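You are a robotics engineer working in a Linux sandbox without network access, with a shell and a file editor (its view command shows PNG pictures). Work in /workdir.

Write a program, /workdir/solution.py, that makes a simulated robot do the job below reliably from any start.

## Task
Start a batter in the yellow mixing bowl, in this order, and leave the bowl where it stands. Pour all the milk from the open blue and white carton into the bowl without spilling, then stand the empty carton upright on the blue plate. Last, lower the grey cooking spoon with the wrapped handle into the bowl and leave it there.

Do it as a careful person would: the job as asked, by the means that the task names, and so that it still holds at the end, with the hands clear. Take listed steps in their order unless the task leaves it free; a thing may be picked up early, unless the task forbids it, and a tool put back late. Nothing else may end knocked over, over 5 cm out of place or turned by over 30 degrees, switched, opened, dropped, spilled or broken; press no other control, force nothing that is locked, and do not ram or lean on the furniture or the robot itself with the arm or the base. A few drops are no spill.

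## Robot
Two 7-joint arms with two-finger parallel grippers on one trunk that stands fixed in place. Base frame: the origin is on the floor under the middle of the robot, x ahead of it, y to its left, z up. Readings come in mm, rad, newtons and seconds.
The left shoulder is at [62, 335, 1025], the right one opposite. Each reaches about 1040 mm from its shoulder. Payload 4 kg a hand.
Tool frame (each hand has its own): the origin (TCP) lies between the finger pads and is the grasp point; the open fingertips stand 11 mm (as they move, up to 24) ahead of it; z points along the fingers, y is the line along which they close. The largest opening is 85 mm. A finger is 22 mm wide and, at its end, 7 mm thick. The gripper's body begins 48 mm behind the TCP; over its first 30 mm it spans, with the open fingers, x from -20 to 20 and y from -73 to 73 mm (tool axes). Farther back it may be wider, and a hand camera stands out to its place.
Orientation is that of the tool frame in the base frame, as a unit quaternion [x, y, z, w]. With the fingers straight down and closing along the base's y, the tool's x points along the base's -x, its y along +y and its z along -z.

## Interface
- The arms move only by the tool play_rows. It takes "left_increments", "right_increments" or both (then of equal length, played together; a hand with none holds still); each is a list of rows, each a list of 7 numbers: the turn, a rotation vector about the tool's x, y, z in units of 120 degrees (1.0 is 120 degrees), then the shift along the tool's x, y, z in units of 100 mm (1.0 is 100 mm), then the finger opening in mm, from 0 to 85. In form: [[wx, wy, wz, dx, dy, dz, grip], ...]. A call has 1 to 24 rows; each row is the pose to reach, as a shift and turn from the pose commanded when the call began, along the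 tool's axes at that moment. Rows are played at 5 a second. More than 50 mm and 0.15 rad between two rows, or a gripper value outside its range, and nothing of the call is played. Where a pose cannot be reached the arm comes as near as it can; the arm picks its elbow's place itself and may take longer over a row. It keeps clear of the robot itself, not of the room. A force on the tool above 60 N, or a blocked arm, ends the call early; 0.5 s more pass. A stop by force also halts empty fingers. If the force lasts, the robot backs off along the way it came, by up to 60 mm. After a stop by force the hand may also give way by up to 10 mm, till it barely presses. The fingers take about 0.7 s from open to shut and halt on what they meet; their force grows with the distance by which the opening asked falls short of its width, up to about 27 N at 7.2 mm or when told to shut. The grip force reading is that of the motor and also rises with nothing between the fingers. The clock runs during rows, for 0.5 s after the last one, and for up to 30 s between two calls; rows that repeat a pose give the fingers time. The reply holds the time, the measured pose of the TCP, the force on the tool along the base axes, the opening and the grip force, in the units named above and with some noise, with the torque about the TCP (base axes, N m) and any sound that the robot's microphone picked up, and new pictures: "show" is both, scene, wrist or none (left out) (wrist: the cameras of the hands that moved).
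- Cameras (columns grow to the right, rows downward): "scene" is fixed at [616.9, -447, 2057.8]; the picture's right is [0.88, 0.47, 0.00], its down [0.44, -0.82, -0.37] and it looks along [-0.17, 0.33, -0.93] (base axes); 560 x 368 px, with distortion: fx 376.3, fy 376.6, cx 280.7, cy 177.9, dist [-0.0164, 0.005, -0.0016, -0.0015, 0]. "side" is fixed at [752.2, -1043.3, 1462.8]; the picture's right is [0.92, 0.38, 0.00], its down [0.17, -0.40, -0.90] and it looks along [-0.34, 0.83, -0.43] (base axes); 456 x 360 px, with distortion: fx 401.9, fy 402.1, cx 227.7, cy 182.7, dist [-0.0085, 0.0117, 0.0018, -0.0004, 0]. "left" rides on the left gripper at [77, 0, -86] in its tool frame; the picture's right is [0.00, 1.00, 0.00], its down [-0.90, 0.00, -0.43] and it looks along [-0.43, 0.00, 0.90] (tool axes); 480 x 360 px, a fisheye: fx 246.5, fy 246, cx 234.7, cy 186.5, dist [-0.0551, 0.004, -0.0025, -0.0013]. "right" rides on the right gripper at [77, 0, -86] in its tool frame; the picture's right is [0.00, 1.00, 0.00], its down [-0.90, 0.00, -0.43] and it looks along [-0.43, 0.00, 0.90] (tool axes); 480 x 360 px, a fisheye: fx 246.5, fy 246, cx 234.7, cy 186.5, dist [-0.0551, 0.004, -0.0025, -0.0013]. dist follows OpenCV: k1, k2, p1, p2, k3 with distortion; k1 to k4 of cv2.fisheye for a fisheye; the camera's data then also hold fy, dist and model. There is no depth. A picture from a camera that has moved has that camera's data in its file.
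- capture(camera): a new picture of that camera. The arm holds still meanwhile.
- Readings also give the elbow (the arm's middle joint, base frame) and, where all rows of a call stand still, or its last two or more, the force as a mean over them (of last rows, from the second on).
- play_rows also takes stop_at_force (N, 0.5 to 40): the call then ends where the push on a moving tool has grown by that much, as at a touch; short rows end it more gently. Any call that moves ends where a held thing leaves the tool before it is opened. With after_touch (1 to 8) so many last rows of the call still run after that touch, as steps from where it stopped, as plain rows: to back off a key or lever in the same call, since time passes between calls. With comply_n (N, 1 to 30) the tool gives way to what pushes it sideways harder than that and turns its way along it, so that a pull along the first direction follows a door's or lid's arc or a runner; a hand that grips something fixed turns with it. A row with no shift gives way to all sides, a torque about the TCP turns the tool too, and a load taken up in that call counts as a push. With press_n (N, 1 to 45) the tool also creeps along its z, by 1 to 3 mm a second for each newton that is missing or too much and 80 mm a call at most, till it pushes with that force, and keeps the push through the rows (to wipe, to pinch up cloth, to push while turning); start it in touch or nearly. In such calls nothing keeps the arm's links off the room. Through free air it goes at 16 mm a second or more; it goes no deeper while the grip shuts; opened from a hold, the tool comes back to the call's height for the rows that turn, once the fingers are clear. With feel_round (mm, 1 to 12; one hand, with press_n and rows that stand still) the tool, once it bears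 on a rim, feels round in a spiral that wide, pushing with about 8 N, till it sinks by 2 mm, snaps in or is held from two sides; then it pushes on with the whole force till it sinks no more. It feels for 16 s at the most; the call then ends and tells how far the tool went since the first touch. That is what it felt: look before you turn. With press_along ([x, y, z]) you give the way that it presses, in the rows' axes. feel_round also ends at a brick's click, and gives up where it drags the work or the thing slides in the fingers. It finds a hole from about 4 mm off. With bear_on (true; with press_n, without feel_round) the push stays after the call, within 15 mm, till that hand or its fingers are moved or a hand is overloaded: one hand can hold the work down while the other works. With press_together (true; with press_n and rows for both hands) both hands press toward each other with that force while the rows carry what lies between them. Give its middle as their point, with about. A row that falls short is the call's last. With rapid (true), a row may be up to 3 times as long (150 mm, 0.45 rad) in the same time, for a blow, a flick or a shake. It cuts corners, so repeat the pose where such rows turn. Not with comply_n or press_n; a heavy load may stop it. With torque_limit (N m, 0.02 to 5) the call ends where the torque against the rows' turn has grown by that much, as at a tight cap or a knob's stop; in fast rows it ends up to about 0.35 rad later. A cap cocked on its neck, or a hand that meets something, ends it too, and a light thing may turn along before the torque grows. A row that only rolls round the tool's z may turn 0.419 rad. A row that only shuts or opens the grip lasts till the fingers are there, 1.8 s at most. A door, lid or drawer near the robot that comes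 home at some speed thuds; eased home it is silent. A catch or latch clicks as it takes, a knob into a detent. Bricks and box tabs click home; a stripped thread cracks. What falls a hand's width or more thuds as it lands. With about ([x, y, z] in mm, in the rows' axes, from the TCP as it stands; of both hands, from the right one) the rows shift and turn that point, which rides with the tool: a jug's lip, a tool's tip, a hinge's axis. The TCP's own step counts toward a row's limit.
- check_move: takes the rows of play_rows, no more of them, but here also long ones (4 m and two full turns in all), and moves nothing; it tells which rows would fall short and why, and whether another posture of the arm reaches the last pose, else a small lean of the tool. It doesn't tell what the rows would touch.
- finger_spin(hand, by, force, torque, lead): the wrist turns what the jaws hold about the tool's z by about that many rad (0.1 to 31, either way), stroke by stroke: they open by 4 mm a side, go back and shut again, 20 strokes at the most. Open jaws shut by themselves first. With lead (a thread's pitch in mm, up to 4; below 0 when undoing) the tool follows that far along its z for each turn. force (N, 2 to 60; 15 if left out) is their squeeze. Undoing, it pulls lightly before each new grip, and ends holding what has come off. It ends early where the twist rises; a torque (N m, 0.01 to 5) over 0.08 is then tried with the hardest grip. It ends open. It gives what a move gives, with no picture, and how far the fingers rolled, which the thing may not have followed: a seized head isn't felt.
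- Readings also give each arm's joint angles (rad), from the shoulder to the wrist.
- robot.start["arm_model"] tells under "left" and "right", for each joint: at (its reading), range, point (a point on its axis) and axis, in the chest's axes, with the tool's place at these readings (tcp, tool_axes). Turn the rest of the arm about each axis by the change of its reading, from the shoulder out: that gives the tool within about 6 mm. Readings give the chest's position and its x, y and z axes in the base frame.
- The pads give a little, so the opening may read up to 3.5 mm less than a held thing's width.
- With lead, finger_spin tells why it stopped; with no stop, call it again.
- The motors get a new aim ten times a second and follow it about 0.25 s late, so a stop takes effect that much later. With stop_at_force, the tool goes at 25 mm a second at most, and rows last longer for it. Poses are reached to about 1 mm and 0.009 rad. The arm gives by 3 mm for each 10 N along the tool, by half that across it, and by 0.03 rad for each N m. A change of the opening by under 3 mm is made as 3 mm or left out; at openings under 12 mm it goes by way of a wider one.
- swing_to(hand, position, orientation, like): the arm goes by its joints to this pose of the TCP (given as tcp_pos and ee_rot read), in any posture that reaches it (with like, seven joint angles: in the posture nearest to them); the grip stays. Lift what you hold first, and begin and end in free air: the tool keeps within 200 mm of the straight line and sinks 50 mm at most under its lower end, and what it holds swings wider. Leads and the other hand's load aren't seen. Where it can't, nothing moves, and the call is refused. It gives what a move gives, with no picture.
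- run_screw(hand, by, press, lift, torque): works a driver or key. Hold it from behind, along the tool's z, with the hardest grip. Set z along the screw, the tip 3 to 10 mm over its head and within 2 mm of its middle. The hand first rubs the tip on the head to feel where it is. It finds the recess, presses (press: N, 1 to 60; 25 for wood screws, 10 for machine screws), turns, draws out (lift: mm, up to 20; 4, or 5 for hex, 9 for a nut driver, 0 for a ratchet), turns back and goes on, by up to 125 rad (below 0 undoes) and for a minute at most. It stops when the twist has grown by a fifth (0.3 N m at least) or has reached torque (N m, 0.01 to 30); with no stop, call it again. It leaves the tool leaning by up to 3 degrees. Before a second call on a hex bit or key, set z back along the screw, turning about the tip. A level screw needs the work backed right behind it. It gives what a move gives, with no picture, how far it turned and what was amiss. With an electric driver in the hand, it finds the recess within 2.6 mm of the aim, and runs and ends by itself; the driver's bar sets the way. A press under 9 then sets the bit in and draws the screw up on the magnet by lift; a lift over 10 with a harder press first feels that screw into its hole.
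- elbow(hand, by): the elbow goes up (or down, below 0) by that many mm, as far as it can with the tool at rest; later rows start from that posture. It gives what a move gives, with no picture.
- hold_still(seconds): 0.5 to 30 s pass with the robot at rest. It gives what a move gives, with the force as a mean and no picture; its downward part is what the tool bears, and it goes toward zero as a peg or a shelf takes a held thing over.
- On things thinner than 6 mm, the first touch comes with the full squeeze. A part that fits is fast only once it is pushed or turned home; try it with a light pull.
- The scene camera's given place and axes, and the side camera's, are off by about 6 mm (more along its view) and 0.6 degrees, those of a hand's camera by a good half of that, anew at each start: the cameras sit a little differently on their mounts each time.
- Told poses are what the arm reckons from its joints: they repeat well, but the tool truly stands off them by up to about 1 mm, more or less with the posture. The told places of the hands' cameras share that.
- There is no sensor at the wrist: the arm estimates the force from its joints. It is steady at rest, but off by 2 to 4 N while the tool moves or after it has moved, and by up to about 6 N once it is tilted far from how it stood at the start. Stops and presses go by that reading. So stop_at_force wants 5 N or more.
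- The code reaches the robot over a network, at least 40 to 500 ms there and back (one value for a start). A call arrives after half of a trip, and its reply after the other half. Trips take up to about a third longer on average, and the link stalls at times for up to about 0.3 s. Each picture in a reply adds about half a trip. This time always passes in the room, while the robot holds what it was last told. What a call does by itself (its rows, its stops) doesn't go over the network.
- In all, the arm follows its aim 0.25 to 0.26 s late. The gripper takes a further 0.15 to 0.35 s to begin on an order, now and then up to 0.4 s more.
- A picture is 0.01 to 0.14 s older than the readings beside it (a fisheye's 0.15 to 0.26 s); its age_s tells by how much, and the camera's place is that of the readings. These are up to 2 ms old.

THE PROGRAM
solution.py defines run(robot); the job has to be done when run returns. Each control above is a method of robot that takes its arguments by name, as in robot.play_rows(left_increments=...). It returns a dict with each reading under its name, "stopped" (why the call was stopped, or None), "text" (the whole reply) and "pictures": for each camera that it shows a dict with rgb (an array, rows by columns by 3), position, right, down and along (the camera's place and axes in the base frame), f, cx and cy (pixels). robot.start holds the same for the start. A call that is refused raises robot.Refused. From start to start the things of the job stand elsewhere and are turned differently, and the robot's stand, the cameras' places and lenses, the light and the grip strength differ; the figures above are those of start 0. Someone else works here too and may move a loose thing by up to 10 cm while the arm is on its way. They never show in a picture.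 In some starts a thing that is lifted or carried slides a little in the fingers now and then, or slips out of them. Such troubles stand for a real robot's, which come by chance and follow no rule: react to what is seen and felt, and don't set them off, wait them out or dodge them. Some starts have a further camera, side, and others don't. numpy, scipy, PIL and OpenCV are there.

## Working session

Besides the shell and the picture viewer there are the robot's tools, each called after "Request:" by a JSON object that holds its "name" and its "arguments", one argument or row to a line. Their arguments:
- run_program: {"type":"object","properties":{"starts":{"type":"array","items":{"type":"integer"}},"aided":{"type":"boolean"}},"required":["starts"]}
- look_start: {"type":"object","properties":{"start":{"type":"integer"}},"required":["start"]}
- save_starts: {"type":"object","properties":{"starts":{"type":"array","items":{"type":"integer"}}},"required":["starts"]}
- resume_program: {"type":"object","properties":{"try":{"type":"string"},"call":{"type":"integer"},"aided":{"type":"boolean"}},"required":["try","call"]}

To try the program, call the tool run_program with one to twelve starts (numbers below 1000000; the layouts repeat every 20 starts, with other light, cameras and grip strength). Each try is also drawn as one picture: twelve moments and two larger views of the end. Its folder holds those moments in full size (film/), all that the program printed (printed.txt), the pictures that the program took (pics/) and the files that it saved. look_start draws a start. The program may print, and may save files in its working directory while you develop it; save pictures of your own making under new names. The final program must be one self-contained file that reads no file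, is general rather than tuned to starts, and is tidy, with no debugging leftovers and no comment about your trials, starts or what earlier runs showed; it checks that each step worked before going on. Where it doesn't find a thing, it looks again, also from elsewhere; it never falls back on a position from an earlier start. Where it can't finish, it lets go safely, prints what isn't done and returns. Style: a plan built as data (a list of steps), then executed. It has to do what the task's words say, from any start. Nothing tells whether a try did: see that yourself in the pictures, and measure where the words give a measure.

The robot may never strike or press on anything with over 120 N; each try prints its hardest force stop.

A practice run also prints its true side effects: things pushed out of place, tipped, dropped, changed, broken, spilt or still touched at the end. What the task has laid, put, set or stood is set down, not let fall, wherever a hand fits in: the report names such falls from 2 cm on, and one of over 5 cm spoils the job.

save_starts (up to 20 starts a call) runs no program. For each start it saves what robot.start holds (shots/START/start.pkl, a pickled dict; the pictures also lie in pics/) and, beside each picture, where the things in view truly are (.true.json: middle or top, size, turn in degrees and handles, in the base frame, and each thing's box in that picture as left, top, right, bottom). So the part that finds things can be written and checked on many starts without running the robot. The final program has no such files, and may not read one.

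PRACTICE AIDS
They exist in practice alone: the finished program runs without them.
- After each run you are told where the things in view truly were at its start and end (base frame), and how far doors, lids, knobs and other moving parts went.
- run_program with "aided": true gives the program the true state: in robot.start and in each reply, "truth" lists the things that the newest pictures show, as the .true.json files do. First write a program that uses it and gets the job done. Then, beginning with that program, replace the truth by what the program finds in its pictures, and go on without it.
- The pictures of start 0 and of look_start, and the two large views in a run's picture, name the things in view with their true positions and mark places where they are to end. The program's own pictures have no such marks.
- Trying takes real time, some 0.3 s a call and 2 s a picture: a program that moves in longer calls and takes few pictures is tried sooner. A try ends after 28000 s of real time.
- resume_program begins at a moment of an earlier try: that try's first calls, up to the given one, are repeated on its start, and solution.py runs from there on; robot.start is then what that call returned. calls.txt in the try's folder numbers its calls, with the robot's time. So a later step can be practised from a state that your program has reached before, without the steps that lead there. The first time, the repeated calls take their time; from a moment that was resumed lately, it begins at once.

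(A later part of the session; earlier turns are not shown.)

```bash
cd /workdir; cut -c1-190 runs/014_start0/printed.txt | head -150
```

```text
       #0 survey/spot scene search bowl q0.99 [479.8 -10.2 906.4] yaw 0 lean 0.0 ERR [-8.2  0.8  0.4] true yaw 90.0 tilt 0
       #0 survey/spot scene search plate q1.00 [ 740.8 -191.5  860. ] yaw 0 lean 0.0 ERR [-6.2  6.5  0. ] true yaw -2.0 tilt 0
       #0 survey/spot scene search carton q0.98 [ 526.5 -421.5  948.3] yaw -1 lean 0.0 ERR [-1.5  2.5  0.3] true yaw -93.0 tilt 0
       #0 survey/spot scene search spoon q0.76 [524.2 260.3 868. ] yaw -111 lean 0.0 ERR [-13.8   2.3   0. ] true yaw -112.0 tilt 8
   8.6 survey/swing swing l [ 426  191 1144] w85.3 F[-0.7, -0.4, 1.7]  [1.587, -0.593, 1.4, 1.957, -0.421, 0.916, 1.419] 
  19.4 survey/swing swing r [ 600 -400 1220] w85.3 F[0.5, -1.7, 1.8]  [-0.251, 0.316, 0.513, 1.379, 2.021, -1.497, -1.52] 
       #1 survey/locate/glance left fit bowl q0.85 [490.8 -10.2 906.4] yaw 0 lean 0.0 ERR [2.8 0.8 0.4] true yaw 90.0 tilt 0
       #2 survey/glance left fit bowl q0.85 [491.  -10.5 905.8] yaw 0 lean 0.0 ERR [ 3.   0.5 -0.2] true yaw 90.0 tilt 0
       floor 61.2 level 849.4 scene error [-11.2   0.3   0. ]
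      no reach take_carton/grasp/choose/reaches right hand would fall short: row 2, 3, 4, 5, 6, 7 (row 2: joint 4 at its end (1 is at the 
      no reach take_carton/grasp/choose/reaches right hand would fall short: row 1, 2 (row 1: joint 6 at its end (1 is at the shoulder); s
      no reach take_carton/grasp/choose/reaches right hand would fall short: row 2, 3, 4, 5, 6, 7 (row 2: joint 4 at its end (1 is at the 
      no reach take_carton/grasp/choose/reaches right hand would fall short: row 2, 3, 4, 5, 6, 7 (row 2: joint 4 at its end (1 is at the 
      no reach take_carton/grasp/choose/reaches right hand would fall short: row 2, 3, 4, 5, 6, 7 (row 2: joint 4 at its end (1 is at the 
  27.1 take_carton/grasp play_ r [ 522 -536 1170] w85.3 F[-0.1, -0.6, 0.5]   
       #4 take_carton/grasp/glance right fit carton q0.96 [ 527.5 -421.   947.7] yaw 87 lean 0.0 ERR [-0.5  3.  -0.3] true yaw -93.0 tilt 0
  29.6 take_carton/grasp play_ r [ 507 -534 1070] w85.3 F[-0.7, -3.8, 1.2]   
       #5 take_carton/grasp/glance right fit carton q0.94 [ 527.9 -421.2  947.7] yaw 88 lean 0.0 ERR [-0.1  2.8 -0.3] true yaw -93.0 tilt 0
  35.7 take_carton/grasp play_ r [ 510 -535  954] w85.3 F[-1.5, -3.6, 1.9]   
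       #6 take_carton/grasp/glance right fit carton q0.68 [ 528.1 -421.4  947.7] yaw 92 lean 0.0 ERR [ 0.1  2.6 -0.3] true yaw -93.0 tilt 0
       #6 take_carton/grasp/glance right search carton q0.42 [ 485.9 -532.3  947.7] yaw 49 lean 0.0 ERR [ -42.1 -108.3   -0.3] true yaw -93.0 tilt 0
  39.6 take_carton/grasp play_ r [ 523 -482  955] w85.3 F[-0.5, -3.9, 1.5]   
       #7 take_carton/grasp/glance right fit carton q0.62 [ 527.5 -423.   947.7] yaw 92 lean 0.0 ERR [-0.5  1.  -0.3] true yaw -93.0 tilt 0
       #7 take_carton/grasp/glance right search carton q0.39 [ 541.2 -507.4  947.7] yaw 12 lean 0.0 ERR [ 13.2 -83.4  -0.3] true yaw -93.0 tilt 0
  43.0 take_carton/grasp play_ r [ 525 -438  954] w85.3 F[-0.6, -5.7, 1.1]   
       #8 take_carton/grasp/glance right fit carton q0.82 [ 528.6 -424.2  948.7] yaw 88 lean 0.0 ERR [ 0.6 -0.2  0.7] true yaw -93.0 tilt 0
  45.0 take_carton/grasp play_ r [ 529 -424  955] w85.3 F[0.0, -5.6, 2.0]   
  47.0 take_carton/grasp/set_fingers play_ r [ 529 -424  955] w72.1 F[-0.6, -6.5, 2.2]   
       #9 take_carton/grasp/check_grip right fit carton q0.73 [ 527.9 -422.   948.6] yaw 87 lean 0.3 ERR [ 0.9  0.  -0.4] true yaw -94.0 tilt 0
  49.3 take_carton/lift play_ r [ 529 -424  970] w72.1 F[-1.1, -3.8, -3.2]   
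       #10 take_carton/lift/check_grip right fit carton q0.73 [ 527.6 -422.1  963. ] yaw 87 lean 0.3 ERR [ 0.6  0.9 -1. ] true yaw -94.0 tilt 0
  51.8 take_carton/lift play_ r [ 529 -425 1016] w72.1 F[-0.9, -4.4, -3.6]   
       #11 take_carton/lift/check_grip right fit carton q0.70 [ 528.3 -422.9 1009. ] yaw 87 lean 0.2 ERR [0.3 0.1 0. ] true yaw -93.0 tilt 0
  54.7 take_carton/lift play_ r [ 529 -424 1111] w72.1 F[-0.7, -5.6, -2.9]   
       #12 take_carton/lift/check_grip right fit carton q0.68 [ 527.9 -421.6 1104.1] yaw 87 lean 0.4 ERR [0.9 1.4 0.1] true yaw -93.0 tilt 0
  56.8 pour_milk/travel play_ l [ 437  190 1144] w85.3 F[-2.2, -0.4, -0.7]   
       #13 pour_milk/bring/locate/glance left fit bowl q0.83 [491.1 -10.7 906.8] yaw 0 lean 0.0 ERR [3.1 0.3 0.8] true yaw 90.0 tilt 0
  62.2 pour_milk/bring play_ r [ 567  -48 1111] w72.1 F[-1.0, -5.0, -2.0]   
       #14 pour_milk/bring/check_grip right fit carton q0.73 [ 566.5  -45.5 1104.4] yaw 70 lean 0.6 ERR [-0.5  0.5 -0.6] true yaw -110.0 tilt 0
       #15 pour_milk/bring/locate/glance left fit bowl q0.79 [490.9 -10.7 906.8] yaw 0 lean 0.0 ERR [2.9 0.3 0.8] true yaw 90.0 tilt 0
  66.1 pour_milk/bring play_ r [ 612  -69 1098] w72.1 F[-1.3, -4.7, -1.1]   
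       #16 pour_milk/bring/check_grip right fit carton q0.70 [ 614.2  -69.7 1091.6] yaw 69 lean 34.7 ERR [ 0.2 -0.7 -0.4] true yaw -111.0 tilt 35
       #17 pour_milk/bring/locate/glance left fit bowl q0.83 [490.8 -10.6 906.8] yaw 0 lean 0.0 ERR [2.8 0.4 0.8] true yaw 90.0 tilt 0
  69.3 pour_milk play_ r [ 624  -74 1054] w72.1 F[-1.9, -4.6, -2.8]   
  75.0 pour_milk play_ r [ 624  -73 1061] w72.1 F[-2.0, -5.0, -1.5]   
  77.2 pour_milk play_ r [ 613  -69 1065] w72.1 F[-0.5, -5.2, 0.5]   
  80.5 pour_milk play_ r [ 571  -48 1078] w72.1 F[-1.5, -6.2, 1.7]   
  82.9 pour_milk play_ r [ 509  -20 1102] w72.1 F[-1.3, -6.4, 1.6]   
  85.3 pour_milk/wait hold_ r [ 510  -20 1102] w72.1 F[-1.1, -6.4, 1.6]   
  87.7 pour_milk/wait hold_ r [ 510  -20 1102] w72.1 F[-1.2, -6.5, 1.6]   
  93.3 pour_milk play_ r [ 616  -70 1078] w72.1 F[-0.9, -5.2, 0.7]   
  95.9 pour_milk play_ r [ 566  -46 1110] w72.1 F[-0.7, -5.4, 1.2]   
       floor 81.2 level 850.4 scene error [-11.2   0.3   0. ]
       #19 stand_carton/check_grip right fit carton q0.70 [ 564.8  -44.  1103.5] yaw 71 lean 0.9 ERR [-1.2 -0.  -0.5] true yaw -110.0 tilt 1
  99.2 stand_carton/travel play_ l [ 466  175 1156] w85.3 F[-0.9, 0.5, 0.9]   
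       #20 stand_carton/bring/locate/glance left fit plate q0.96 [ 749.8 -195.3  860.4] yaw 0 lean 0.0 ERR [2.8 2.7 0.4] true yaw -2.0 tilt 0
 103.4 stand_carton/bring play_ r [ 751 -197 1110] w72.1 F[-2.0, -5.4, 1.3]   
       #21 stand_carton/bring/check_grip right fit carton q0.70 [ 751.9 -194.5 1103.9] yaw 43 lean 0.3 ERR [-0.1 -0.5 -0.1] true yaw -138.0 tilt 0
       #22 stand_carton/bring/locate/glance left fit plate q0.85 [ 750.8 -194.8  860.4] yaw 0 lean 0.0 ERR [3.8 3.2 0.4] true yaw -2.0 tilt 0
 107.0 stand_carton/bring play_ r [ 748 -197  987] w72.1 F[-1.4, -4.4, 1.6]   
       #23 stand_carton/bring/check_grip right fit carton q0.72 [ 749.2 -194.   980. ] yaw 43 lean 0.5 ERR [ 0.2  0.  -0. ] true yaw -138.0 tilt 0
       #24 stand_carton/bring/locate/glance left fit plate q0.85 [ 750.8 -194.7  860.4] yaw 0 lean 0.0 ERR [3.8 3.3 0.4] true yaw -2.0 tilt 0
 109.3 stand_carton/set_down play_ r [ 750 -198  986] w72.1 F[-2.9, -4.5, 2.0]   
 113.5 stand_carton/set_down play_ r [ 750 -198  961] w72.1 F[-0.9, -5.9, 3.8] STOP stopped in row 17 (right hand): the force on the tool change  
 115.0 stand_carton/set_down/let_go/set_fingers play_ r [ 750 -198  961] w78.5 F[-1.0, -5.8, 3.1]   
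 116.5 stand_carton/set_down/let_go/set_fingers play_ r [ 750 -198  961] w84.3 F[-1.0, -5.9, 3.2]   
 119.0 stand_carton/set_down/let_go play_ r [ 683 -247  976] w84.3 F[-0.7, -6.1, 1.6]   
       #25 stand_carton right fit carton q0.95 [ 751.3 -194.8  955.6] yaw 41 lean 0.2 ERR [0.3 0.2 0.6] true yaw -139.0 tilt 0
 121.7 stand_carton/withdraw play_ r [ 683 -248 1096] w84.3 F[-1.9, -4.1, 1.3]   
 125.2 stand_carton/travel play_ r [ 601 -400 1220] w84.3 F[0.1, -2.4, 1.9]   
       #26 stand_carton/locate/glance left fit plate q0.77 [ 750.3 -194.3  860.4] yaw 0 lean 0.0 ERR [3.3 3.7 0.4] true yaw -2.0 tilt 0
       #27 take_spoon/locate/glance left fit bowl q0.86 [490.8 -10.3 906.8] yaw 0 lean 0.0 ERR [2.8 0.7 0.8] true yaw 90.0 tilt 0
 130.2 take_spoon/grasp play_ l [ 558  317 1076] w85.3 F[-1.1, 0.6, 1.1]   
       #28 take_spoon/grasp/glance left fit spoon q0.88 [539.2 256.8 868.4] yaw -112 lean 0.0 ERR [ 1.2 -1.2  0.4] true yaw -112.0 tilt 8
 132.8 take_spoon/grasp play_ l [582 362 966] w65.3 F[-0.4, 0.4, 0.6]   
       #29 take_spoon/grasp/glance left fit spoon q0.85 [538.5 256.9 868.4] yaw -112 lean 0.0 ERR [ 0.5 -1.1  0.4] true yaw -112.0 tilt 8
 136.6 take_spoon/grasp play_ l [582 363 906] w65.3 F[-0.6, 1.4, 2.0]   
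       #30 take_spoon/grasp/glance left fit spoon q0.90 [537.9 257.1 868.4] yaw -112 lean 0.0 ERR [-0.1 -0.9  0.4] true yaw -112.0 tilt 8
 139.5 take_spoon/grasp play_ l [581 365 876] w65.3 F[-0.9, 0.0, 2.0]   
 141.7 take_spoon/grasp/set_fingers play_ l [581 364 877] w36.0 F[-0.1, 0.4, 0.8]   
       #31 take_spoon/grasp/check_grip left fit spoon q0.86 [538.1 257.4 867.4] yaw -112 lean 0.3 ERR [ 0.1 -0.6 -0.6] true yaw -112.0 tilt 7
 144.0 take_spoon/lift play_ l [581 364 889] w36.0 F[-0.5, 0.0, -2.0]   
       #32 take_spoon/lift/check_grip left fit spoon q0.94 [538.5 258.  880.6] yaw -112 lean 0.1 ERR [ 0.5 -1.  -0.4] true yaw -112.0 tilt 7
 146.7 take_spoon/lift play_ l [581 364 897] w36.0 F[-0.4, -0.2, 0.1]   
       #33 take_spoon/lift/check_grip left fit spoon q0.94 [512.  271.5 887.7] yaw -127 lean 0.3 ERR [ 0.  -0.5 -1.3] true yaw -127.0 tilt 7
 149.1 take_spoon/lift play_ l [581 365 938] w36.0 F[-0.9, 1.6, -2.1]   
       #34 take_spoon/lift/check_grip left fit spoon q0.94 [512.4 272.7 928.6] yaw -127 lean 0.3 ERR [ 0.4 -1.3 -1.4] true yaw -127.0 tilt 8
 151.8 take_spoon/lift play_ l [ 581  364 1032] w36.0 F[0.0, 0.7, -0.5]   
       #35 take_spoon/lift/check_grip left fit spoon q0.94 [ 512.   272.7 1022.9] yaw -127 lean 0.1 ERR [-0.  -1.3 -1.1] true yaw -127.0 tilt 7
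       #36 lay_spoon/bring/locate/glance left fit bowl q0.00 [490.8 -10.3 906.8] yaw 0 lean 0.0 ERR [2.8 0.7 0.8] true yaw 90.0 tilt 0
       #36 lay_spoon/bring/locate/glance left search bowl q0.00 
       #37 lay_spoon/bring/locate/glance scene fit bowl q1.00 [491.1 -10.6 906.8] yaw 0 lean 0.0 ERR [3.1 0.4 0.8] true yaw 90.0 tilt 0
 157.1 lay_spoon/bring play_ l [ 490  200 1106] w36.0 F[1.2, 1.8, -0.5]   
       #38 lay_spoon/bring/check_grip left fit spoon q0.91 [ 489.8   90.7 1068.9] yaw -90 lean 14.8 ERR [-0.2 -0.3 -1.1] true yaw -90.0 tilt 15
       #39 lay_spoon/bring/locate/glance left fit bowl q0.96 [489.3 -10.5 906.8] yaw 0 lean 0.0 ERR [1.3 0.5 0.8] true yaw 90.0 tilt 0
 160.1 lay_spoon/bring play_ l [ 489  166 1060] w36.0 F[0.4, -0.3, 1.2]   
       #40 lay_spoon/bring/check_grip left fit spoon q0.97 [489.6  70.7 995.6] yaw -90 lean 30.2 ERR [-0.4 -0.3 -0.4] true yaw -90.0 tilt 30
       #41 lay_spoon/bring/locate/glance left fit bowl q0.96 [488.3 -10.4 906.8] yaw 0 lean 0.0 ERR [0.3 0.6 0.8] true yaw 90.0 tilt 0
 164.0 lay_spoon play_ l [ 488  164 1009] w36.0 F[0.1, 0.4, 0.6]   
 166.0 lay_spoon play_ l [ 488  150 1000] w36.0 F[0.3, 2.0, 1.2]   
 168.3 lay_spoon play_ l [488 154 990] w36.0 F[0.1, -0.3, 5.8]   
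 172.2 lay_spoon/wait hold_ l [488 154 990] w36.0 F[0.1, -0.2, 5.5]   
      TRUTH moved spoon [488.0, 51.0, 941.0] -90.0 -> [490.0, 53.0, 937.0] -89.0 20
 173.6 lay_spoon/let_go/set_fingers play_ l [488 154 987] w42.5 F[1.0, 1.5, 1.2]   
 175.3 lay_spoon/let_go/set_fingers play_ l [488 154 987] w65.6 F[1.1, 1.6, 1.1]   
 178.0 lay_spoon/let_go play_ l [ 488  138 1071] w65.6 F[-0.6, 0.0, 0.3]   
 179.7 lay_spoon/withdraw play_ l [ 487  140 1140] w65.6 F[0.2, -0.5, 0.6]   
 183.3 lay_spoon/travel play_ l [ 345  186 1172] w85.3 F[0.5, -2.4, -1.5]   
       #42 lay_spoon left fit spoon q0.84 [493.7  52.  930.5] yaw -89 lean 18.9 ERR [ 3.7 -1.  -6.5] true yaw -89.0 tilt 21
 185.3 lay_spoon/wait hold_ l [ 345  186 1172] w85.3 F[0.4, -1.7, -1.4]   
       #43 lay_spoon left fit spoon q0.86 [494.   52.6 931.6] yaw -89 lean 19.2 ERR [ 4.  -0.4 -5.4] true yaw -89.0 tilt 21
 187.3 lay_spoon/wait hold_ l [ 345  186 1172] w85.3 F[0.3, -1.7, -1.4]   
       #44 lay_spoon left fit spoon q0.88 [494.6  52.1 930.4] yaw -89 lean 19.1 ERR [ 4.6 -0.9 -6.6] true yaw -89.0 tilt 21
 189.4 lay_spoon/wait hold_ l [ 345  186 1172] w85.3 F[0.4, -1.7, -1.6]   
The milk and the spoon are in the bowl, and the carton stands on the plate.
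```

View /workdir/runs/014_start0/film.png

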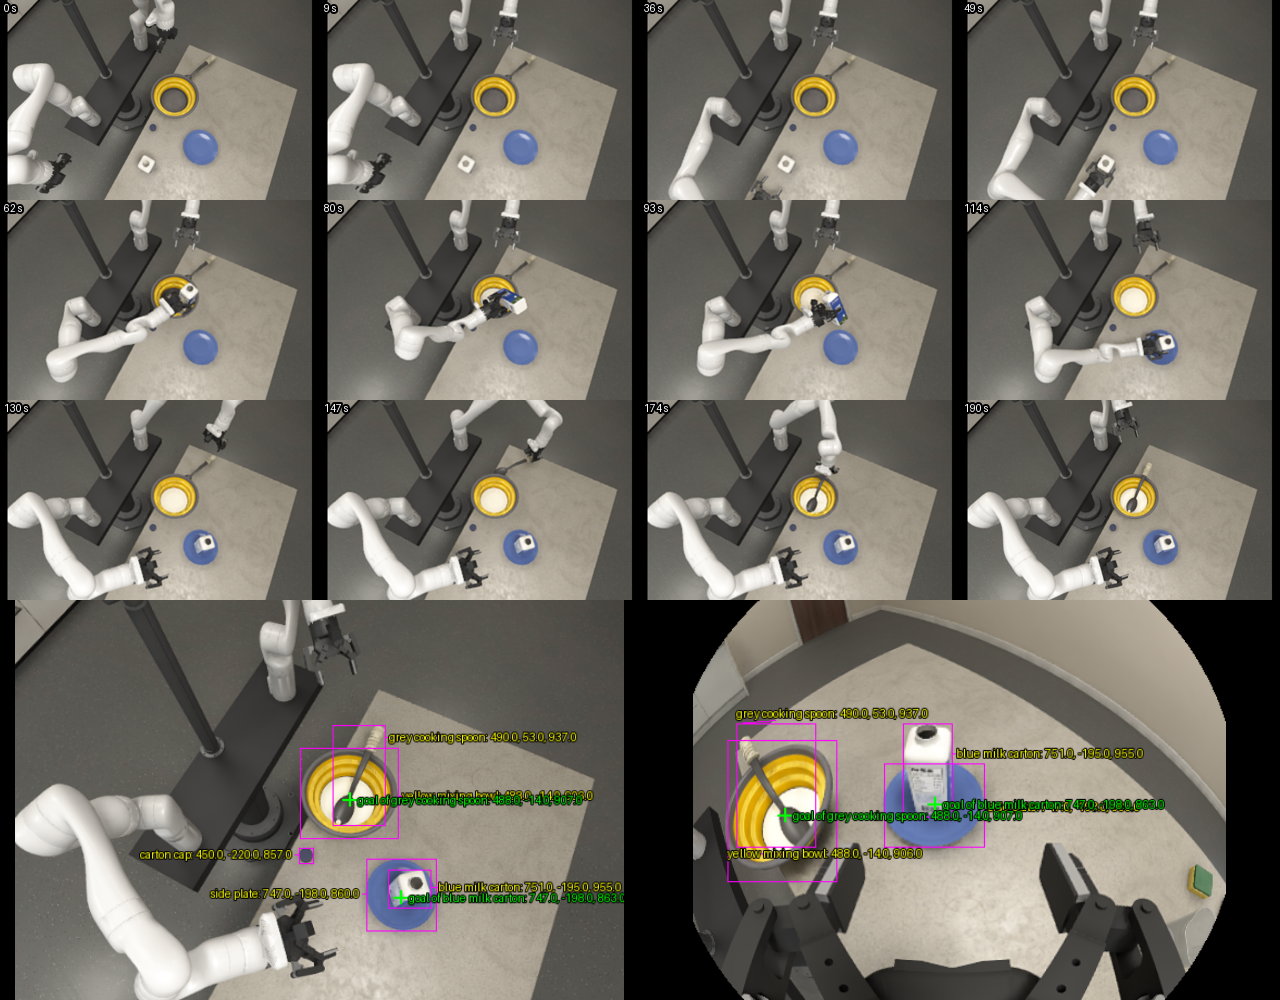

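Request:
{"name": "run_program", "arguments": {
  "starts": [1,2,3,4,5,6,7,8,9,10,11,12],
  "aided": true
}}

```text
start 1: the program ran to its end; ended at 157 s after 112 calls; force stops 0; side effects: none; picture: runs/015_start1/film.png
truly, at the start (base frame, mm): blue milk carton middle [664.0, -371.0, 948.0], turned 166.0 degrees; yellow mixing bowl middle [538.0, -61.0, 906.0], turned 90.0 degrees; side plate middle [923.0, -152.0, 860.0], turned -112.0 degrees; grey cooking spoon middle [588.0, 208.0, 868.0], turned -112.0 degrees
truly, at the end (base frame, mm): blue milk carton middle [920.0, -151.0, 955.0], turned 127.0 degrees; yellow mixing bowl middle [538.0, -64.0, 906.0], turned 90.0 degrees; side plate middle [923.0, -152.0, 860.0], turned -112.0 degrees; grey cooking spoon middle [538.0, 3.0, 936.0], turned -89.0 degrees; carton cap middle [500.0, -270.0, 857.0], turned 90.0 degrees
truly, parts that move: middle shallow island drawer slides from 0 (shut) to 430 (open) mm: 0 at the start, 0 to 0 on the way, 0 at the end; left shallow island drawer slides from 0 (shut) to 430 (open) mm: 0 at the start, 0 to 0 on the way, 0 at the end
oon q0.97 [ 560.8  223.1 1022.1] yaw -127 lean 0.0 ERR [-0.2 -0.9 -0.9] true yaw -127.0 tilt 8
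       #36 lay_spoon/bring/locate/glance left fit bowl q0.00 [537.9 -58.9 905.8] yaw 0 lean 0.0 ERR [-0.1  2.1 -0.2] true yaw 90.0 tilt 0
       #36 lay_spoon/bring/locate/glance left search bowl q0.00 
       #37 lay_spoon/bring/locate/glance scene fit bowl q0.99 [538.  -59.8 905.8] yaw 0 lean 0.0 ERR [-0.   1.2 -0.2] true yaw 90.0 tilt 0
 127.6 lay_spoon/bring play_ l [ 538  152 1105] w35.6 F[-0.5, 0.9, -0.8]   
       #38 lay_spoon/bring/check_grip left fit spoon q0.97 [ 538.6   42.1 1069.2] yaw -90 lean 14.6 ERR [-0.4  0.1 -0.8] true yaw -90.0 tilt 15
       #39 lay_spoon/bring/locate/glance left fit bowl q0.92 [537.4 -58.8 905.8] yaw 0 lean 0.0 ERR [-0.6  2.2 -0.2] true yaw 90.0 tilt 0
 129.6 lay_spoon/bring play_ l [ 537  118 1058] w35.6 F[-0.9, -2.0, 1.1]   
       #40 lay_spoon/bring/check_grip left fit spoon q0.94 [536.8  22.1 994.3] yaw -90 lean 30.2 ERR [-0.2  1.1 -0.7] true yaw -90.0 tilt 30
       #41 lay_spoon/bring/locate/glance left fit bowl q0.91 [537.  -59.3 905.8] yaw 0 lean 0.0 ERR [-1.   1.7 -0.2] true yaw 90.0 tilt 0
 132.5 lay_spoon play_ l [ 537  116 1007] w35.6 F[-1.0, -1.5, 0.0]   
 134.3 lay_spoon play_ l [537 103 998] w35.6 F[-1.6, 3.2, 0.6]   
 136.3 lay_spoon play_ l [537 107 986] w35.6 F[-0.1, 1.7, 1.7]   
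 140.0 lay_spoon/wait hold_ l [537 107 986] w35.6 F[-0.5, 1.9, 1.8]   
 141.2 lay_spoon/let_go/set_fingers play_ l [536 106 985] w41.2 F[-0.6, 0.1, -0.5]   
 142.7 lay_spoon/let_go/set_fingers play_ l [536 106 985] w65.2 F[-0.6, 0.2, -0.5]   
 144.9 lay_spoon/let_go play_ l [ 535   90 1068] w65.2 F[-0.4, 0.3, -0.8]   
 149.5 lay_spoon/withdraw play_ l [ 535   91 1180] w65.2 F[-1.0, -0.1, 1.2]   
 152.5 lay_spoon/travel play_ l [ 392  140 1166] w85.1 F[-0.1, 1.1, -1.1]   
       #42 lay_spoon left fit spoon q0.89 [540.    1.1 929.4] yaw -90 lean 19.3 ERR [ 2.  -1.9 -6.6] true yaw -89.0 tilt 21
 153.9 lay_spoon/wait hold_ l [ 392  140 1166] w85.1 F[-0.1, 1.3, -1.1]   
       #43 lay_spoon left fit spoon q0.90 [540.1   0.6 929.3] yaw -90 lean 19.0 ERR [ 2.1 -2.4 -6.7] true yaw -89.0 tilt 21
 155.2 lay_spoon/wait hold_ l [ 392  140 1166] w85.1 F[0.0, 1.3, -1.2]   
       #44 lay_spoon left fit spoon q0.90 [540.    0.6 929.5] yaw -90 lean 19.1 ERR [ 2.  -2.4 -6.5] true yaw -89.0 tilt 21
 156.6 lay_spoon/wait hold_ l [ 392  140 1166] w85.1 F[-0.2, 1.3, -1.3]   
The milk and the spoon are in the bowl, and the carton stands on the plate.

start 2: the program ran to its end; ended at 84 s after 54 calls; force stops 0; side effects: none; picture: runs/015_start2/film.png
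truly, at the start (base frame, mm): blue milk carton middle [590.0, -504.0, 948.0], turned -120.0 degrees; yellow mixing bowl middle [538.0, -61.0, 906.0], turned 90.0 degrees; side plate middle [895.0, -421.0, 860.0], turned 35.0 degrees; grey cooking spoon middle [588.0, 208.0, 868.0], turned -112.0 degrees
truly, at the end (base frame, mm): blue milk carton middle [590.0, -504.0, 948.0], turned -120.0 degrees; yellow mixing bowl middle [538.0, -61.0, 906.0], turned 90.0 degrees; side plate middle [895.0, -421.0, 860.0], turned 35.0 degrees; grey cooking spoon middle [588.0, 208.0, 868.0], turned -112.0 degrees
truly, parts that move: middle shallow island drawer slides from 0 (shut) to 430 (open) mm: 0 at the start, 0 to 0 on the way, 0 at the end
s at the shoulder)
  57.8 take_carton/grasp play_ r [ 531 -602 1173] w85.2 F[-2.1, -0.7, -2.5]   
       #13 take_carton/grasp/glance right fit carton q0.98 [ 589.6 -504.8  950.7] yaw 59 lean 0.0 ERR [-0.4 -0.8  2.7] true yaw -120.0 tilt 0
  59.8 take_carton/grasp play_ r [ 531 -604 1072] w85.2 F[-2.9, -2.2, -1.1]   
       #14 take_carton/grasp/glance right fit carton q0.78 [ 589.  -505.3  950.7] yaw 61 lean 0.0 ERR [-1.  -1.3  2.7] true yaw -120.0 tilt 0
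  65.5 take_carton/grasp play_ r [ 533 -606  958] w85.2 F[-2.4, -1.6, -1.4]   
       #15 take_carton/grasp/glance right fit carton q0.54 [ 588.6 -506.1  950.7] yaw 61 lean 0.0 ERR [-1.4 -2.1  2.7] true yaw -120.0 tilt 0
       #15 take_carton/grasp/glance right search carton q0.36 [ 517.5 -482.9  950.7] yaw -7 lean 0.0 ERR [-72.5  21.1   2.7] true yaw -120.0 tilt 0
Trying to take the carton: the carton is not where it was.
  68.0 make_safe/withdraw play_ r [ 531 -604 1072] w85.2 F[-2.4, -0.8, -2.6]   
  69.9 make_safe/withdraw play_ r [ 531 -603 1172] w85.2 F[-1.6, -0.2, -2.2]   
       #16 take_carton/recall/find/spot right search carton q1.00 [ 590.1 -504.1  950.7] yaw 60 lean 0.0 ERR [ 0.1 -0.1  2.7] true yaw -120.0 tilt 0
      no reach take_carton/grasp/choose/reaches right hand would fall short: row 3, 4, 5 (row 3: joint 4 at its end (1 is at the shoulder)
  71.7 take_carton/grasp play_ r [ 532 -603 1173] w85.2 F[-1.1, 0.0, -2.0]   
       #17 take_carton/grasp/glance right fit carton q0.99 [ 589.5 -504.5  950.7] yaw 59 lean 0.0 ERR [-0.5 -0.5  2.7] true yaw -120.0 tilt 0
  73.8 take_carton/grasp play_ r [ 532 -603 1072] w85.2 F[-1.4, -2.0, -1.3]   
       #18 take_carton/grasp/glance right fit carton q0.79 [ 589.3 -505.2  950.7] yaw 60 lean 0.0 ERR [-0.7 -1.2  2.7] true yaw -120.0 tilt 0
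  79.4 take_carton/grasp play_ r [ 532 -605  957] w85.2 F[-2.1, -1.9, -0.7]   
       #19 take_carton/grasp/glance right fit carton q0.55 [ 588.4 -505.7  950.7] yaw 62 lean 0.0 ERR [-1.6 -1.7  2.7] true yaw -120.0 tilt 0
       #19 take_carton/grasp/glance right search carton q0.36 [ 515.  -470.2  950.7] yaw 18 lean 0.0 ERR [-75.   33.8   2.7] true yaw -120.0 tilt 0
Trying to take the carton: the carton is not where it was.
  81.9 make_safe/withdraw play_ r [ 532 -604 1072] w85.2 F[-2.1, -2.9, -2.7]   
  83.8 make_safe/withdraw play_ r [ 532 -603 1173] w85.2 F[-2.3, -1.0, -2.6]   
Not done: take the carton; pour the milk into the bowl; stand the carton on the plate; take the spoon; lower the spoon into the bowl.

start 3: the program ran to its end; ended at 201 s after 124 calls; force stops 0; side effects: none; picture: runs/015_start3/film.png
truly, at the start (base frame, mm): blue milk carton middle [830.0, -247.0, 948.0], turned -36.0 degrees; yellow mixing bowl middle [538.0, -11.0, 906.0], turned 90.0 degrees; side plate middle [847.0, 8.0, 860.0], turned -39.0 degrees; grey cooking spoon middle [588.0, 258.0, 868.0], turned -112.0 degrees; carton cap middle [500.0, -220.0, 857.0], turned 90.0 degrees
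truly, at the end (base frame, mm): blue milk carton middle [833.0, -245.0, 948.0], turned -36.0 degrees; yellow mixing bowl middle [538.0, -11.0, 906.0], turned 90.0 degrees; side plate middle [847.0, 8.0, 860.0], turned -39.0 degrees; grey cooking spoon middle [588.0, 258.0, 868.0], turned -112.0 degrees; carton cap middle [500.0, -220.0, 857.0], turned 90.0 degrees
truly, parts that move: middle shallow island drawer slides from 0 (shut) to 430 (open) mm: 0 at the start, 0 to 0 on the way, 0 at the end; left shallow island drawer slides from 0 (shut) to 430 (open) mm: 0 at the start, 0 to 0 on the way, 0 at the end
#34 take_carton/grasp/glance right fit carton q0.91 [ 833.2 -245.   948.6] yaw 54 lean 0.0 ERR [ 0.2 -0.   0.6] true yaw -36.0 tilt 0
 189.4 take_carton/grasp play_ r [ 766 -338 1071] w85.0 F[1.5, 1.3, -2.0]   
       #35 take_carton/grasp/glance right fit carton q0.54 [ 831.9 -246.3  948.6] yaw 54 lean 0.0 ERR [-1.1 -1.3  0.6] true yaw -36.0 tilt 0
       #35 take_carton/grasp/glance right search carton q0.57 [ 831.8 -246.2  948.6] yaw 54 lean 0.0 ERR [-1.2 -1.2  0.6] true yaw -36.0 tilt 0
Trying to pour the milk into the bowl: the carton is not where it was.
 191.4 make_safe/withdraw play_ r [ 767 -336 1169] w85.0 F[0.4, 0.6, -0.8]   
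       #36 take_carton/recall/find/spot right search carton q0.94 [ 833.3 -243.2  948.6] yaw 54 lean 0.0 ERR [0.3 1.8 0.6] true yaw -36.0 tilt 0
 192.6 take_carton/grasp play_ r [ 765 -335 1171] w85.0 F[0.2, 0.9, -0.3]   
       #37 take_carton/grasp/glance right fit carton q0.91 [ 833.3 -244.5  948.6] yaw 54 lean 0.0 ERR [0.3 0.5 0.6] true yaw -36.0 tilt 0
 194.4 take_carton/grasp play_ r [ 766 -338 1071] w85.0 F[1.4, 1.5, 0.8]   
       #38 take_carton/grasp/glance right fit carton q0.56 [ 832.4 -245.2  948.6] yaw 55 lean 0.0 ERR [-0.6 -0.2  0.6] true yaw -36.0 tilt 0
       #38 take_carton/grasp/glance right search carton q0.66 [ 832.3 -245.1  948.6] yaw 54 lean 0.0 ERR [-0.7 -0.1  0.6] true yaw -36.0 tilt 0
Trying to pour the milk into the bowl: the carton is not where it was.
 196.3 make_safe/withdraw play_ r [ 765 -335 1169] w84.7 F[0.3, 1.6, -0.9]   
       #39 take_carton/recall/find/spot right search carton q0.85 [ 833.1 -244.5  948.6] yaw 54 lean 0.0 ERR [0.1 0.5 0.6] true yaw -36.0 tilt 0
 197.5 take_carton/grasp play_ r [ 765 -337 1170] w85.0 F[0.3, 1.2, 0.0]   
       #40 take_carton/grasp/glance right fit carton q0.91 [ 833.5 -244.   948.6] yaw 54 lean 0.0 ERR [0.5 1.  0.6] true yaw -36.0 tilt 0
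 199.4 take_carton/grasp play_ r [ 766 -338 1071] w85.0 F[1.0, 1.7, 1.2]   
       #41 take_carton/grasp/glance right fit carton q0.55 [ 832.7 -244.8  948.6] yaw 54 lean 0.0 ERR [-0.3  0.2  0.6] true yaw -36.0 tilt 0
       #41 take_carton/grasp/glance right search carton q0.57 [ 832.7 -244.8  948.6] yaw 54 lean 0.0 ERR [-0.3  0.2  0.6] true yaw -36.0 tilt 0
Trying to pour the milk into the bowl: the carton is not where it was.
 201.3 make_safe/withdraw play_ r [ 765 -336 1171] w85.0 F[1.0, 1.2, 0.4]   
Not done: pour the milk into the bowl; stand the carton on the plate; take the spoon; lower the spoon into the bowl.

start 4: the program ran to its end; ended at 108 s after 92 calls; force stops 0; side effects: milk top tipped; picture: runs/015_start4/film.png
truly, at the start (base frame, mm): blue milk carton middle [592.0, -442.0, 948.0], turned 16.0 degrees; yellow mixing bowl middle [588.0, -61.0, 906.0], turned 90.0 degrees; side plate middle [954.0, -80.0, 860.0], turned 106.0 degrees; grey cooking spoon middle [638.0, 208.0, 868.0], turned -112.0 degrees
truly, at the end (base frame, mm): blue milk carton middle [355.0, -503.0, 37.0], turned 46.0 degrees; yellow mixing bowl middle [588.0, -61.0, 906.0], turned 90.0 degrees; side plate middle [954.0, -80.0, 860.0], turned 106.0 degrees; grey cooking spoon middle [638.0, 208.0, 868.0], turned -112.0 degrees
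truly, parts that move: middle shallow island drawer slides from 0 (shut) to 430 (open) mm: 0 at the start, 0 to 0 on the way, 0 at the end; left shallow island drawer slides from 0 (shut) to 430 (open) mm: 0 at the start, 0 to 0 on the way, 0 at the end
e_carton/recall/find/travel play_ r [ 431 -607 1233] w85.1 F[0.2, 2.4, 2.1]   
       #32 take_carton/recall/find/spot right search carton q0.37 [ 507.2 -189.   948.3] yaw 30 lean 0.0 ERR [152.2 314.  911.3] true yaw 46.0 tilt 90
       #33 take_carton/recall/find/spot scene search carton q0.44 [ 439.8 -399.   948.3] yaw -2 lean 0.0 ERR [ 84.8 104.  911.3] true yaw 46.0 tilt 90
  99.6 take_carton/recall/find/travel play_ r [ 574 -673 1231] w85.1 F[0.3, 2.2, 1.0]   
       #34 take_carton/recall/find/spot right search carton q0.29 [ 557.1 -426.1  948.3] yaw -5 lean 0.0 ERR [202.1  76.9 911.3] true yaw 46.0 tilt 90
       #35 take_carton/recall/find/spot scene search carton q0.45 [515.8 -43.2 948.3] yaw 60 lean 0.0 ERR [160.8 459.8 911.3] true yaw 46.0 tilt 90
Trying to pour the milk into the bowl: the carton is nowhere to be seen.
       #36 take_carton/recall/find/spot right search carton q0.30 [ 553.8 -243.7  948.3] yaw 52 lean 0.0 ERR [198.8 259.3 911.3] true yaw 46.0 tilt 90
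       #37 take_carton/recall/find/spot scene search carton q0.41 [663.  -35.1 948.3] yaw 31 lean 0.0 ERR [308.  467.9 911.3] true yaw 46.0 tilt 90
 103.3 take_carton/recall/find/travel play_ r [ 544 -540 1236] w85.1 F[-0.2, 1.9, 2.7]   
       #38 take_carton/recall/find/spot right search carton q0.40 [ 539.1 -190.4  948.3] yaw 55 lean 0.0 ERR [184.1 312.6 911.3] true yaw 46.0 tilt 90
       #39 take_carton/recall/find/spot scene search carton q0.50 [663.8 -37.  948.3] yaw 32 lean 0.0 ERR [308.8 466.  911.3] true yaw 46.0 tilt 90
 105.5 take_carton/recall/find/travel play_ r [ 431 -606 1232] w85.1 F[-0.3, 1.4, 2.2]   
       #40 take_carton/recall/find/spot right search carton q0.46 [ 512.3 -192.8  948.3] yaw 34 lean 0.0 ERR [157.3 310.2 911.3] true yaw 46.0 tilt 90
       #41 take_carton/recall/find/spot scene search carton q0.40 [ 440.1 -398.7  948.3] yaw -3 lean 0.0 ERR [ 85.1 104.3 911.3] true yaw 46.0 tilt 90
 107.6 take_carton/recall/find/travel play_ r [ 573 -671 1231] w85.1 F[0.8, 0.9, 2.0]   
       #42 take_carton/recall/find/spot right search carton q0.34 [ 610.4 -228.1  948.3] yaw 49 lean 0.0 ERR [255.4 274.9 911.3] true yaw 46.0 tilt 90
       #43 take_carton/recall/find/spot scene search carton q0.42 [659.  -28.2 948.3] yaw 36 lean 0.0 ERR [304.  474.8 911.3] true yaw 46.0 tilt 90
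Trying to pour the milk into the bowl: the carton is nowhere to be seen.
Not done: pour the milk into the bowl; stand the carton on the plate; take the spoon; lower the spoon into the bowl.

start 5: the program ran to its end; ended at 182 s after 139 calls; force stops 0; side effects: none; picture: runs/015_start5/film.png
truly, at the start (base frame, mm): blue milk carton middle [578.0, -424.0, 948.0], turned -100.0 degrees; yellow mixing bowl middle [538.0, -11.0, 906.0], turned 90.0 degrees; side plate middle [886.0, -217.0, 860.0], turned -164.0 degrees; grey cooking spoon middle [588.0, 258.0, 868.0], turned -112.0 degrees
truly, at the end (base frame, mm): blue milk carton middle [888.0, -223.0, 955.0], turned -146.0 degrees; yellow mixing bowl middle [537.0, -16.0, 906.0], turned 91.0 degrees; side plate middle [886.0, -217.0, 860.0], turned -164.0 degrees; grey cooking spoon middle [534.0, 51.0, 937.0], turned -92.0 degrees; carton cap middle [500.0, -220.0, 857.0], turned 90.0 degrees
truly, parts that move: middle shallow island drawer slides from 0 (shut) to 430 (open) mm: 0 at the start, 0 to 0 on the way, 0 at the end; left shallow island drawer slides from 0 (shut) to 430 (open) mm: 0 at the start, 0 to 0 on the way, 0 at the end
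aw -127.0 tilt 11
       #43 lay_spoon/bring/locate/glance left fit bowl q0.00 [541.  -14.9 906.8] yaw 0 lean 0.0 ERR [ 3.  -3.9  0.8] true yaw 90.0 tilt 0
       #43 lay_spoon/bring/locate/glance left search bowl q0.00 
       #44 lay_spoon/bring/locate/glance scene fit bowl q1.00 [538.8 -13.  906.8] yaw 0 lean 0.0 ERR [ 0.8 -2.   0.8] true yaw 90.0 tilt 0
 156.7 lay_spoon/bring play_ l [ 539  197 1107] w35.0 F[1.4, -0.7, -0.9]   
       #45 lay_spoon/bring/check_grip left fit spoon q1.00 [ 540.6   89.2 1068.4] yaw -89 lean 15.8 ERR [ 2.6  0.2 -1.6] true yaw -91.0 tilt 20
       #46 lay_spoon/bring/locate/glance left fit bowl q0.96 [539.8 -12.  906.8] yaw 0 lean 0.0 ERR [ 1.8 -1.   0.8] true yaw 90.0 tilt 0
 158.4 lay_spoon/bring play_ l [ 540  164 1059] w34.6 F[-0.3, -0.5, -1.2]   
       #47 lay_spoon/bring/check_grip left fit spoon q0.95 [540.3  72.2 990.7] yaw -90 lean 32.0 ERR [ 4.3  2.2 -2.3] true yaw -92.0 tilt 35
       #48 lay_spoon/bring/locate/glance left fit bowl q0.92 [539.7 -11.6 906.8] yaw 0 lean 0.0 ERR [ 1.7 -0.6  0.8] true yaw 90.0 tilt 0
 161.2 lay_spoon play_ l [ 539  160 1009] w34.6 F[0.2, -0.9, -1.0]   
 163.0 lay_spoon play_ l [ 540  148 1001] w33.8 F[-1.3, 3.2, 0.5]   
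      TRUTH moved bowl [538.0, -13.0, 906.0] 91.0 -> [537.0, -16.0, 906.0] 91.0 0
 165.2 lay_spoon play_ l [539 152 988] w33.8 F[0.9, 1.6, 0.8]   
 168.8 lay_spoon/wait hold_ l [539 152 988] w33.8 F[0.9, 1.8, 0.7]   
 169.9 lay_spoon/let_go/set_fingers play_ l [539 152 988] w39.5 F[0.7, 0.2, 0.3]   
 171.3 lay_spoon/let_go/set_fingers play_ l [539 152 988] w65.7 F[0.7, 0.2, 0.2]   
 173.5 lay_spoon/let_go play_ l [ 540  139 1072] w65.7 F[-0.5, -0.5, -2.2]   
 175.5 lay_spoon/withdraw play_ l [ 539  139 1184] w65.7 F[0.3, 0.1, -0.7]   
 178.4 lay_spoon/travel play_ l [ 398  188 1165] w85.1 F[0.0, -2.7, 1.7]   
       #49 lay_spoon left fit spoon q0.77 [538.6  47.3 933.5] yaw -92 lean 18.8 ERR [ 4.6 -3.7 -3.5] true yaw -92.0 tilt 21
 179.7 lay_spoon/wait hold_ l [ 398  188 1164] w85.1 F[0.2, -2.8, 1.6]   
       #50 lay_spoon left fit spoon q0.78 [538.8  47.6 932.9] yaw -92 lean 18.7 ERR [ 4.8 -3.4 -4.1] true yaw -92.0 tilt 21
 181.0 lay_spoon/wait hold_ l [ 398  188 1164] w85.1 F[0.2, -2.8, 1.5]   
       #51 lay_spoon left fit spoon q0.80 [540.1  46.5 930.2] yaw -92 lean 18.3 ERR [ 6.1 -4.5 -6.8] true yaw -92.0 tilt 21
 182.2 lay_spoon/wait hold_ l [ 398  188 1164] w85.1 F[0.1, -2.9, 1.6]   
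The milk and the spoon are in the bowl, and the carton stands on the plate.

start 6: the program ran to its end; ended at 173 s after 112 calls; force stops 0; side effects: none; picture: runs/015_start6/film.png
truly, at the start (base frame, mm): blue milk carton middle [446.0, -312.0, 948.0], turned -98.0 degrees; yellow mixing bowl middle [488.0, -11.0, 906.0], turned 90.0 degrees; side plate middle [797.0, -74.0, 860.0], turned 81.0 degrees; grey cooking spoon middle [538.0, 258.0, 868.0], turned -112.0 degrees; carton cap middle [450.0, -220.0, 857.0], turned 90.0 degrees
truly, at the end (base frame, mm): blue milk carton middle [796.0, -74.0, 955.0], turned -136.0 degrees; yellow mixing bowl middle [488.0, -13.0, 906.0], turned 90.0 degrees; side plate middle [797.0, -74.0, 860.0], turned 81.0 degrees; grey cooking spoon middle [491.0, 54.0, 937.0], turned -89.0 degrees; carton cap middle [450.0, -220.0, 857.0], turned 90.0 degrees
truly, parts that move: middle shallow island drawer slides from 0 (shut) to 430 (open) mm: 0 at the start, 0 to 0 on the way, 0 at the end; left shallow island drawer slides from 0 (shut) to 430 (open) mm: 0 at the start, 0 to 0 on the way, 0 at the end
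7  0.1 -0.8] true yaw -127.0 tilt 8
       #36 lay_spoon/bring/locate/glance left fit bowl q0.00 [489.2 -11.4 906.3] yaw 0 lean 0.0 ERR [ 1.2 -0.4  0.3] true yaw 90.0 tilt 0
       #36 lay_spoon/bring/locate/glance left search bowl q0.00 
       #37 lay_spoon/bring/locate/glance scene fit bowl q1.00 [487.9 -10.  906.3] yaw 0 lean 0.0 ERR [-0.1  1.   0.3] true yaw 90.0 tilt 0
 143.1 lay_spoon/bring play_ l [ 488  198 1104] w35.5 F[1.7, 1.6, -0.1]   
       #38 lay_spoon/bring/check_grip left fit spoon q0.97 [ 488.6   90.5 1065.8] yaw -90 lean 15.6 ERR [ 2.6  0.5 -1.2] true yaw -90.0 tilt 16
       #39 lay_spoon/bring/locate/glance left fit bowl q0.96 [491.3  -8.9 906.3] yaw 0 lean 0.0 ERR [3.3 2.1 0.3] true yaw 90.0 tilt 0
 145.5 lay_spoon/bring play_ l [ 490  167 1059] w35.5 F[0.6, 1.1, -1.9]   
       #40 lay_spoon/bring/check_grip left fit spoon q0.97 [490.8  71.7 995.1] yaw -90 lean 29.9 ERR [ 2.8  0.7 -0.9] true yaw -91.0 tilt 29
       #41 lay_spoon/bring/locate/glance left fit bowl q0.96 [491.4 -10.1 906.3] yaw 0 lean 0.0 ERR [3.4 0.9 0.3] true yaw 90.0 tilt 0
 149.0 lay_spoon play_ l [ 491  164 1009] w35.5 F[1.4, 1.0, 0.4]   
 151.1 lay_spoon play_ l [491 151 999] w35.5 F[1.6, 3.7, 1.2]   
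 153.2 lay_spoon play_ l [491 154 990] w35.5 F[0.4, 1.9, 6.6]   
 157.0 lay_spoon/wait hold_ l [491 154 990] w35.5 F[0.4, 1.5, 6.4]   
      TRUTH moved spoon [490.0, 51.0, 940.0] -90.0 -> [491.0, 54.0, 936.0] -90.0 21
 158.8 lay_spoon/let_go/set_fingers play_ l [491 154 990] w41.3 F[1.1, 0.6, 0.0]   
 160.3 lay_spoon/let_go/set_fingers play_ l [491 154 990] w65.1 F[1.4, 0.6, -0.3]   
 162.8 lay_spoon/let_go play_ l [ 490  138 1070] w65.1 F[2.0, 1.4, -0.5]   
 164.4 lay_spoon/withdraw play_ l [ 490  140 1139] w65.1 F[0.9, 0.7, -0.9]   
 167.8 lay_spoon/travel play_ l [ 350  184 1163] w85.0 F[0.9, 0.5, 1.5]   
       #42 lay_spoon left fit spoon q0.88 [493.4  52.3 932.4] yaw -89 lean 18.7 ERR [ 2.4 -1.7 -4.6] true yaw -89.0 tilt 20
 169.6 lay_spoon/wait hold_ l [ 350  184 1163] w85.0 F[0.6, 1.4, 1.0]   
       #43 lay_spoon left fit spoon q0.88 [493.7  52.9 933.3] yaw -89 lean 18.9 ERR [ 2.7 -1.1 -3.7] true yaw -89.0 tilt 20
 171.4 lay_spoon/wait hold_ l [ 350  184 1162] w85.0 F[0.7, 1.2, 0.9]   
       #44 lay_spoon left fit spoon q0.88 [493.8  52.8 932.7] yaw -89 lean 18.8 ERR [ 2.8 -1.2 -4.3] true yaw -89.0 tilt 20
 173.2 lay_spoon/wait hold_ l [ 350  184 1163] w85.0 F[0.7, 1.5, 0.9]   
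The milk and the spoon are in the bowl, and the carton stands on the plate.

start 7: the program ran to its end; ended at 176 s after 112 calls; force stops 0; side effects: none; picture: runs/015_start7/film.png
truly, at the start (base frame, mm): blue milk carton middle [574.0, -421.0, 948.0], turned -12.0 degrees; yellow mixing bowl middle [538.0, 39.0, 906.0], turned 90.0 degrees; side plate middle [802.0, -283.0, 860.0], turned 67.0 degrees; grey cooking spoon middle [588.0, 308.0, 868.0], turned -112.0 degrees
truly, at the end (base frame, mm): blue milk carton middle [804.0, -277.0, 955.0], turned -60.0 degrees; yellow mixing bowl middle [538.0, 36.0, 906.0], turned 90.0 degrees; side plate middle [802.0, -283.0, 860.0], turned 67.0 degrees; grey cooking spoon middle [537.0, 102.0, 935.0], turned -92.0 degrees; carton cap middle [500.0, -170.0, 857.0], turned 90.0 degrees
truly, parts that move: middle shallow island drawer slides from 0 (shut) to 430 (open) mm: 0 at the start, 0 to 0 on the way, 0 at the end; left shallow island drawer slides from 0 (shut) to 430 (open) mm: 0 at the start, 0 to 0 on the way, 0 at the end
rue yaw -127.0 tilt 8
       #36 lay_spoon/bring/locate/glance left fit bowl q0.00 [540.5  40.5 906.5] yaw 0 lean 0.0 ERR [2.5 1.5 0.5] true yaw 90.0 tilt 0
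       #36 lay_spoon/bring/locate/glance left search bowl q0.00 
       #37 lay_spoon/bring/locate/glance scene fit bowl q0.99 [540.9  39.9 906.5] yaw 0 lean 0.0 ERR [2.9 0.9 0.5] true yaw 90.0 tilt 0
 144.5 lay_spoon/bring play_ l [ 540  250 1105] w36.0 F[-0.8, 1.2, -0.2]   
       #38 lay_spoon/bring/check_grip left fit spoon q0.91 [ 540.1  140.4 1067.9] yaw -90 lean 15.1 ERR [ 0.1 -0.6 -1.1] true yaw -90.0 tilt 15
       #39 lay_spoon/bring/locate/glance left fit bowl q0.92 [539.3  39.8 906.5] yaw 0 lean 0.0 ERR [1.3 0.8 0.5] true yaw 90.0 tilt 0
 147.0 lay_spoon/bring play_ l [ 539  217 1059] w36.0 F[-1.3, 0.5, 0.8]   
       #40 lay_spoon/bring/check_grip left fit spoon q0.94 [540.4 121.4 995.4] yaw -90 lean 30.0 ERR [ 0.4  0.4 -0.6] true yaw -89.0 tilt 29
       #41 lay_spoon/bring/locate/glance left fit bowl q0.91 [538.8  39.9 906.5] yaw 0 lean 0.0 ERR [0.8 0.9 0.5] true yaw 90.0 tilt 0
 150.5 lay_spoon play_ l [ 538  215 1008] w36.0 F[-1.0, 1.1, -0.2]   
 152.5 lay_spoon play_ l [ 537  202 1000] w36.0 F[-1.9, 2.7, 0.0]   
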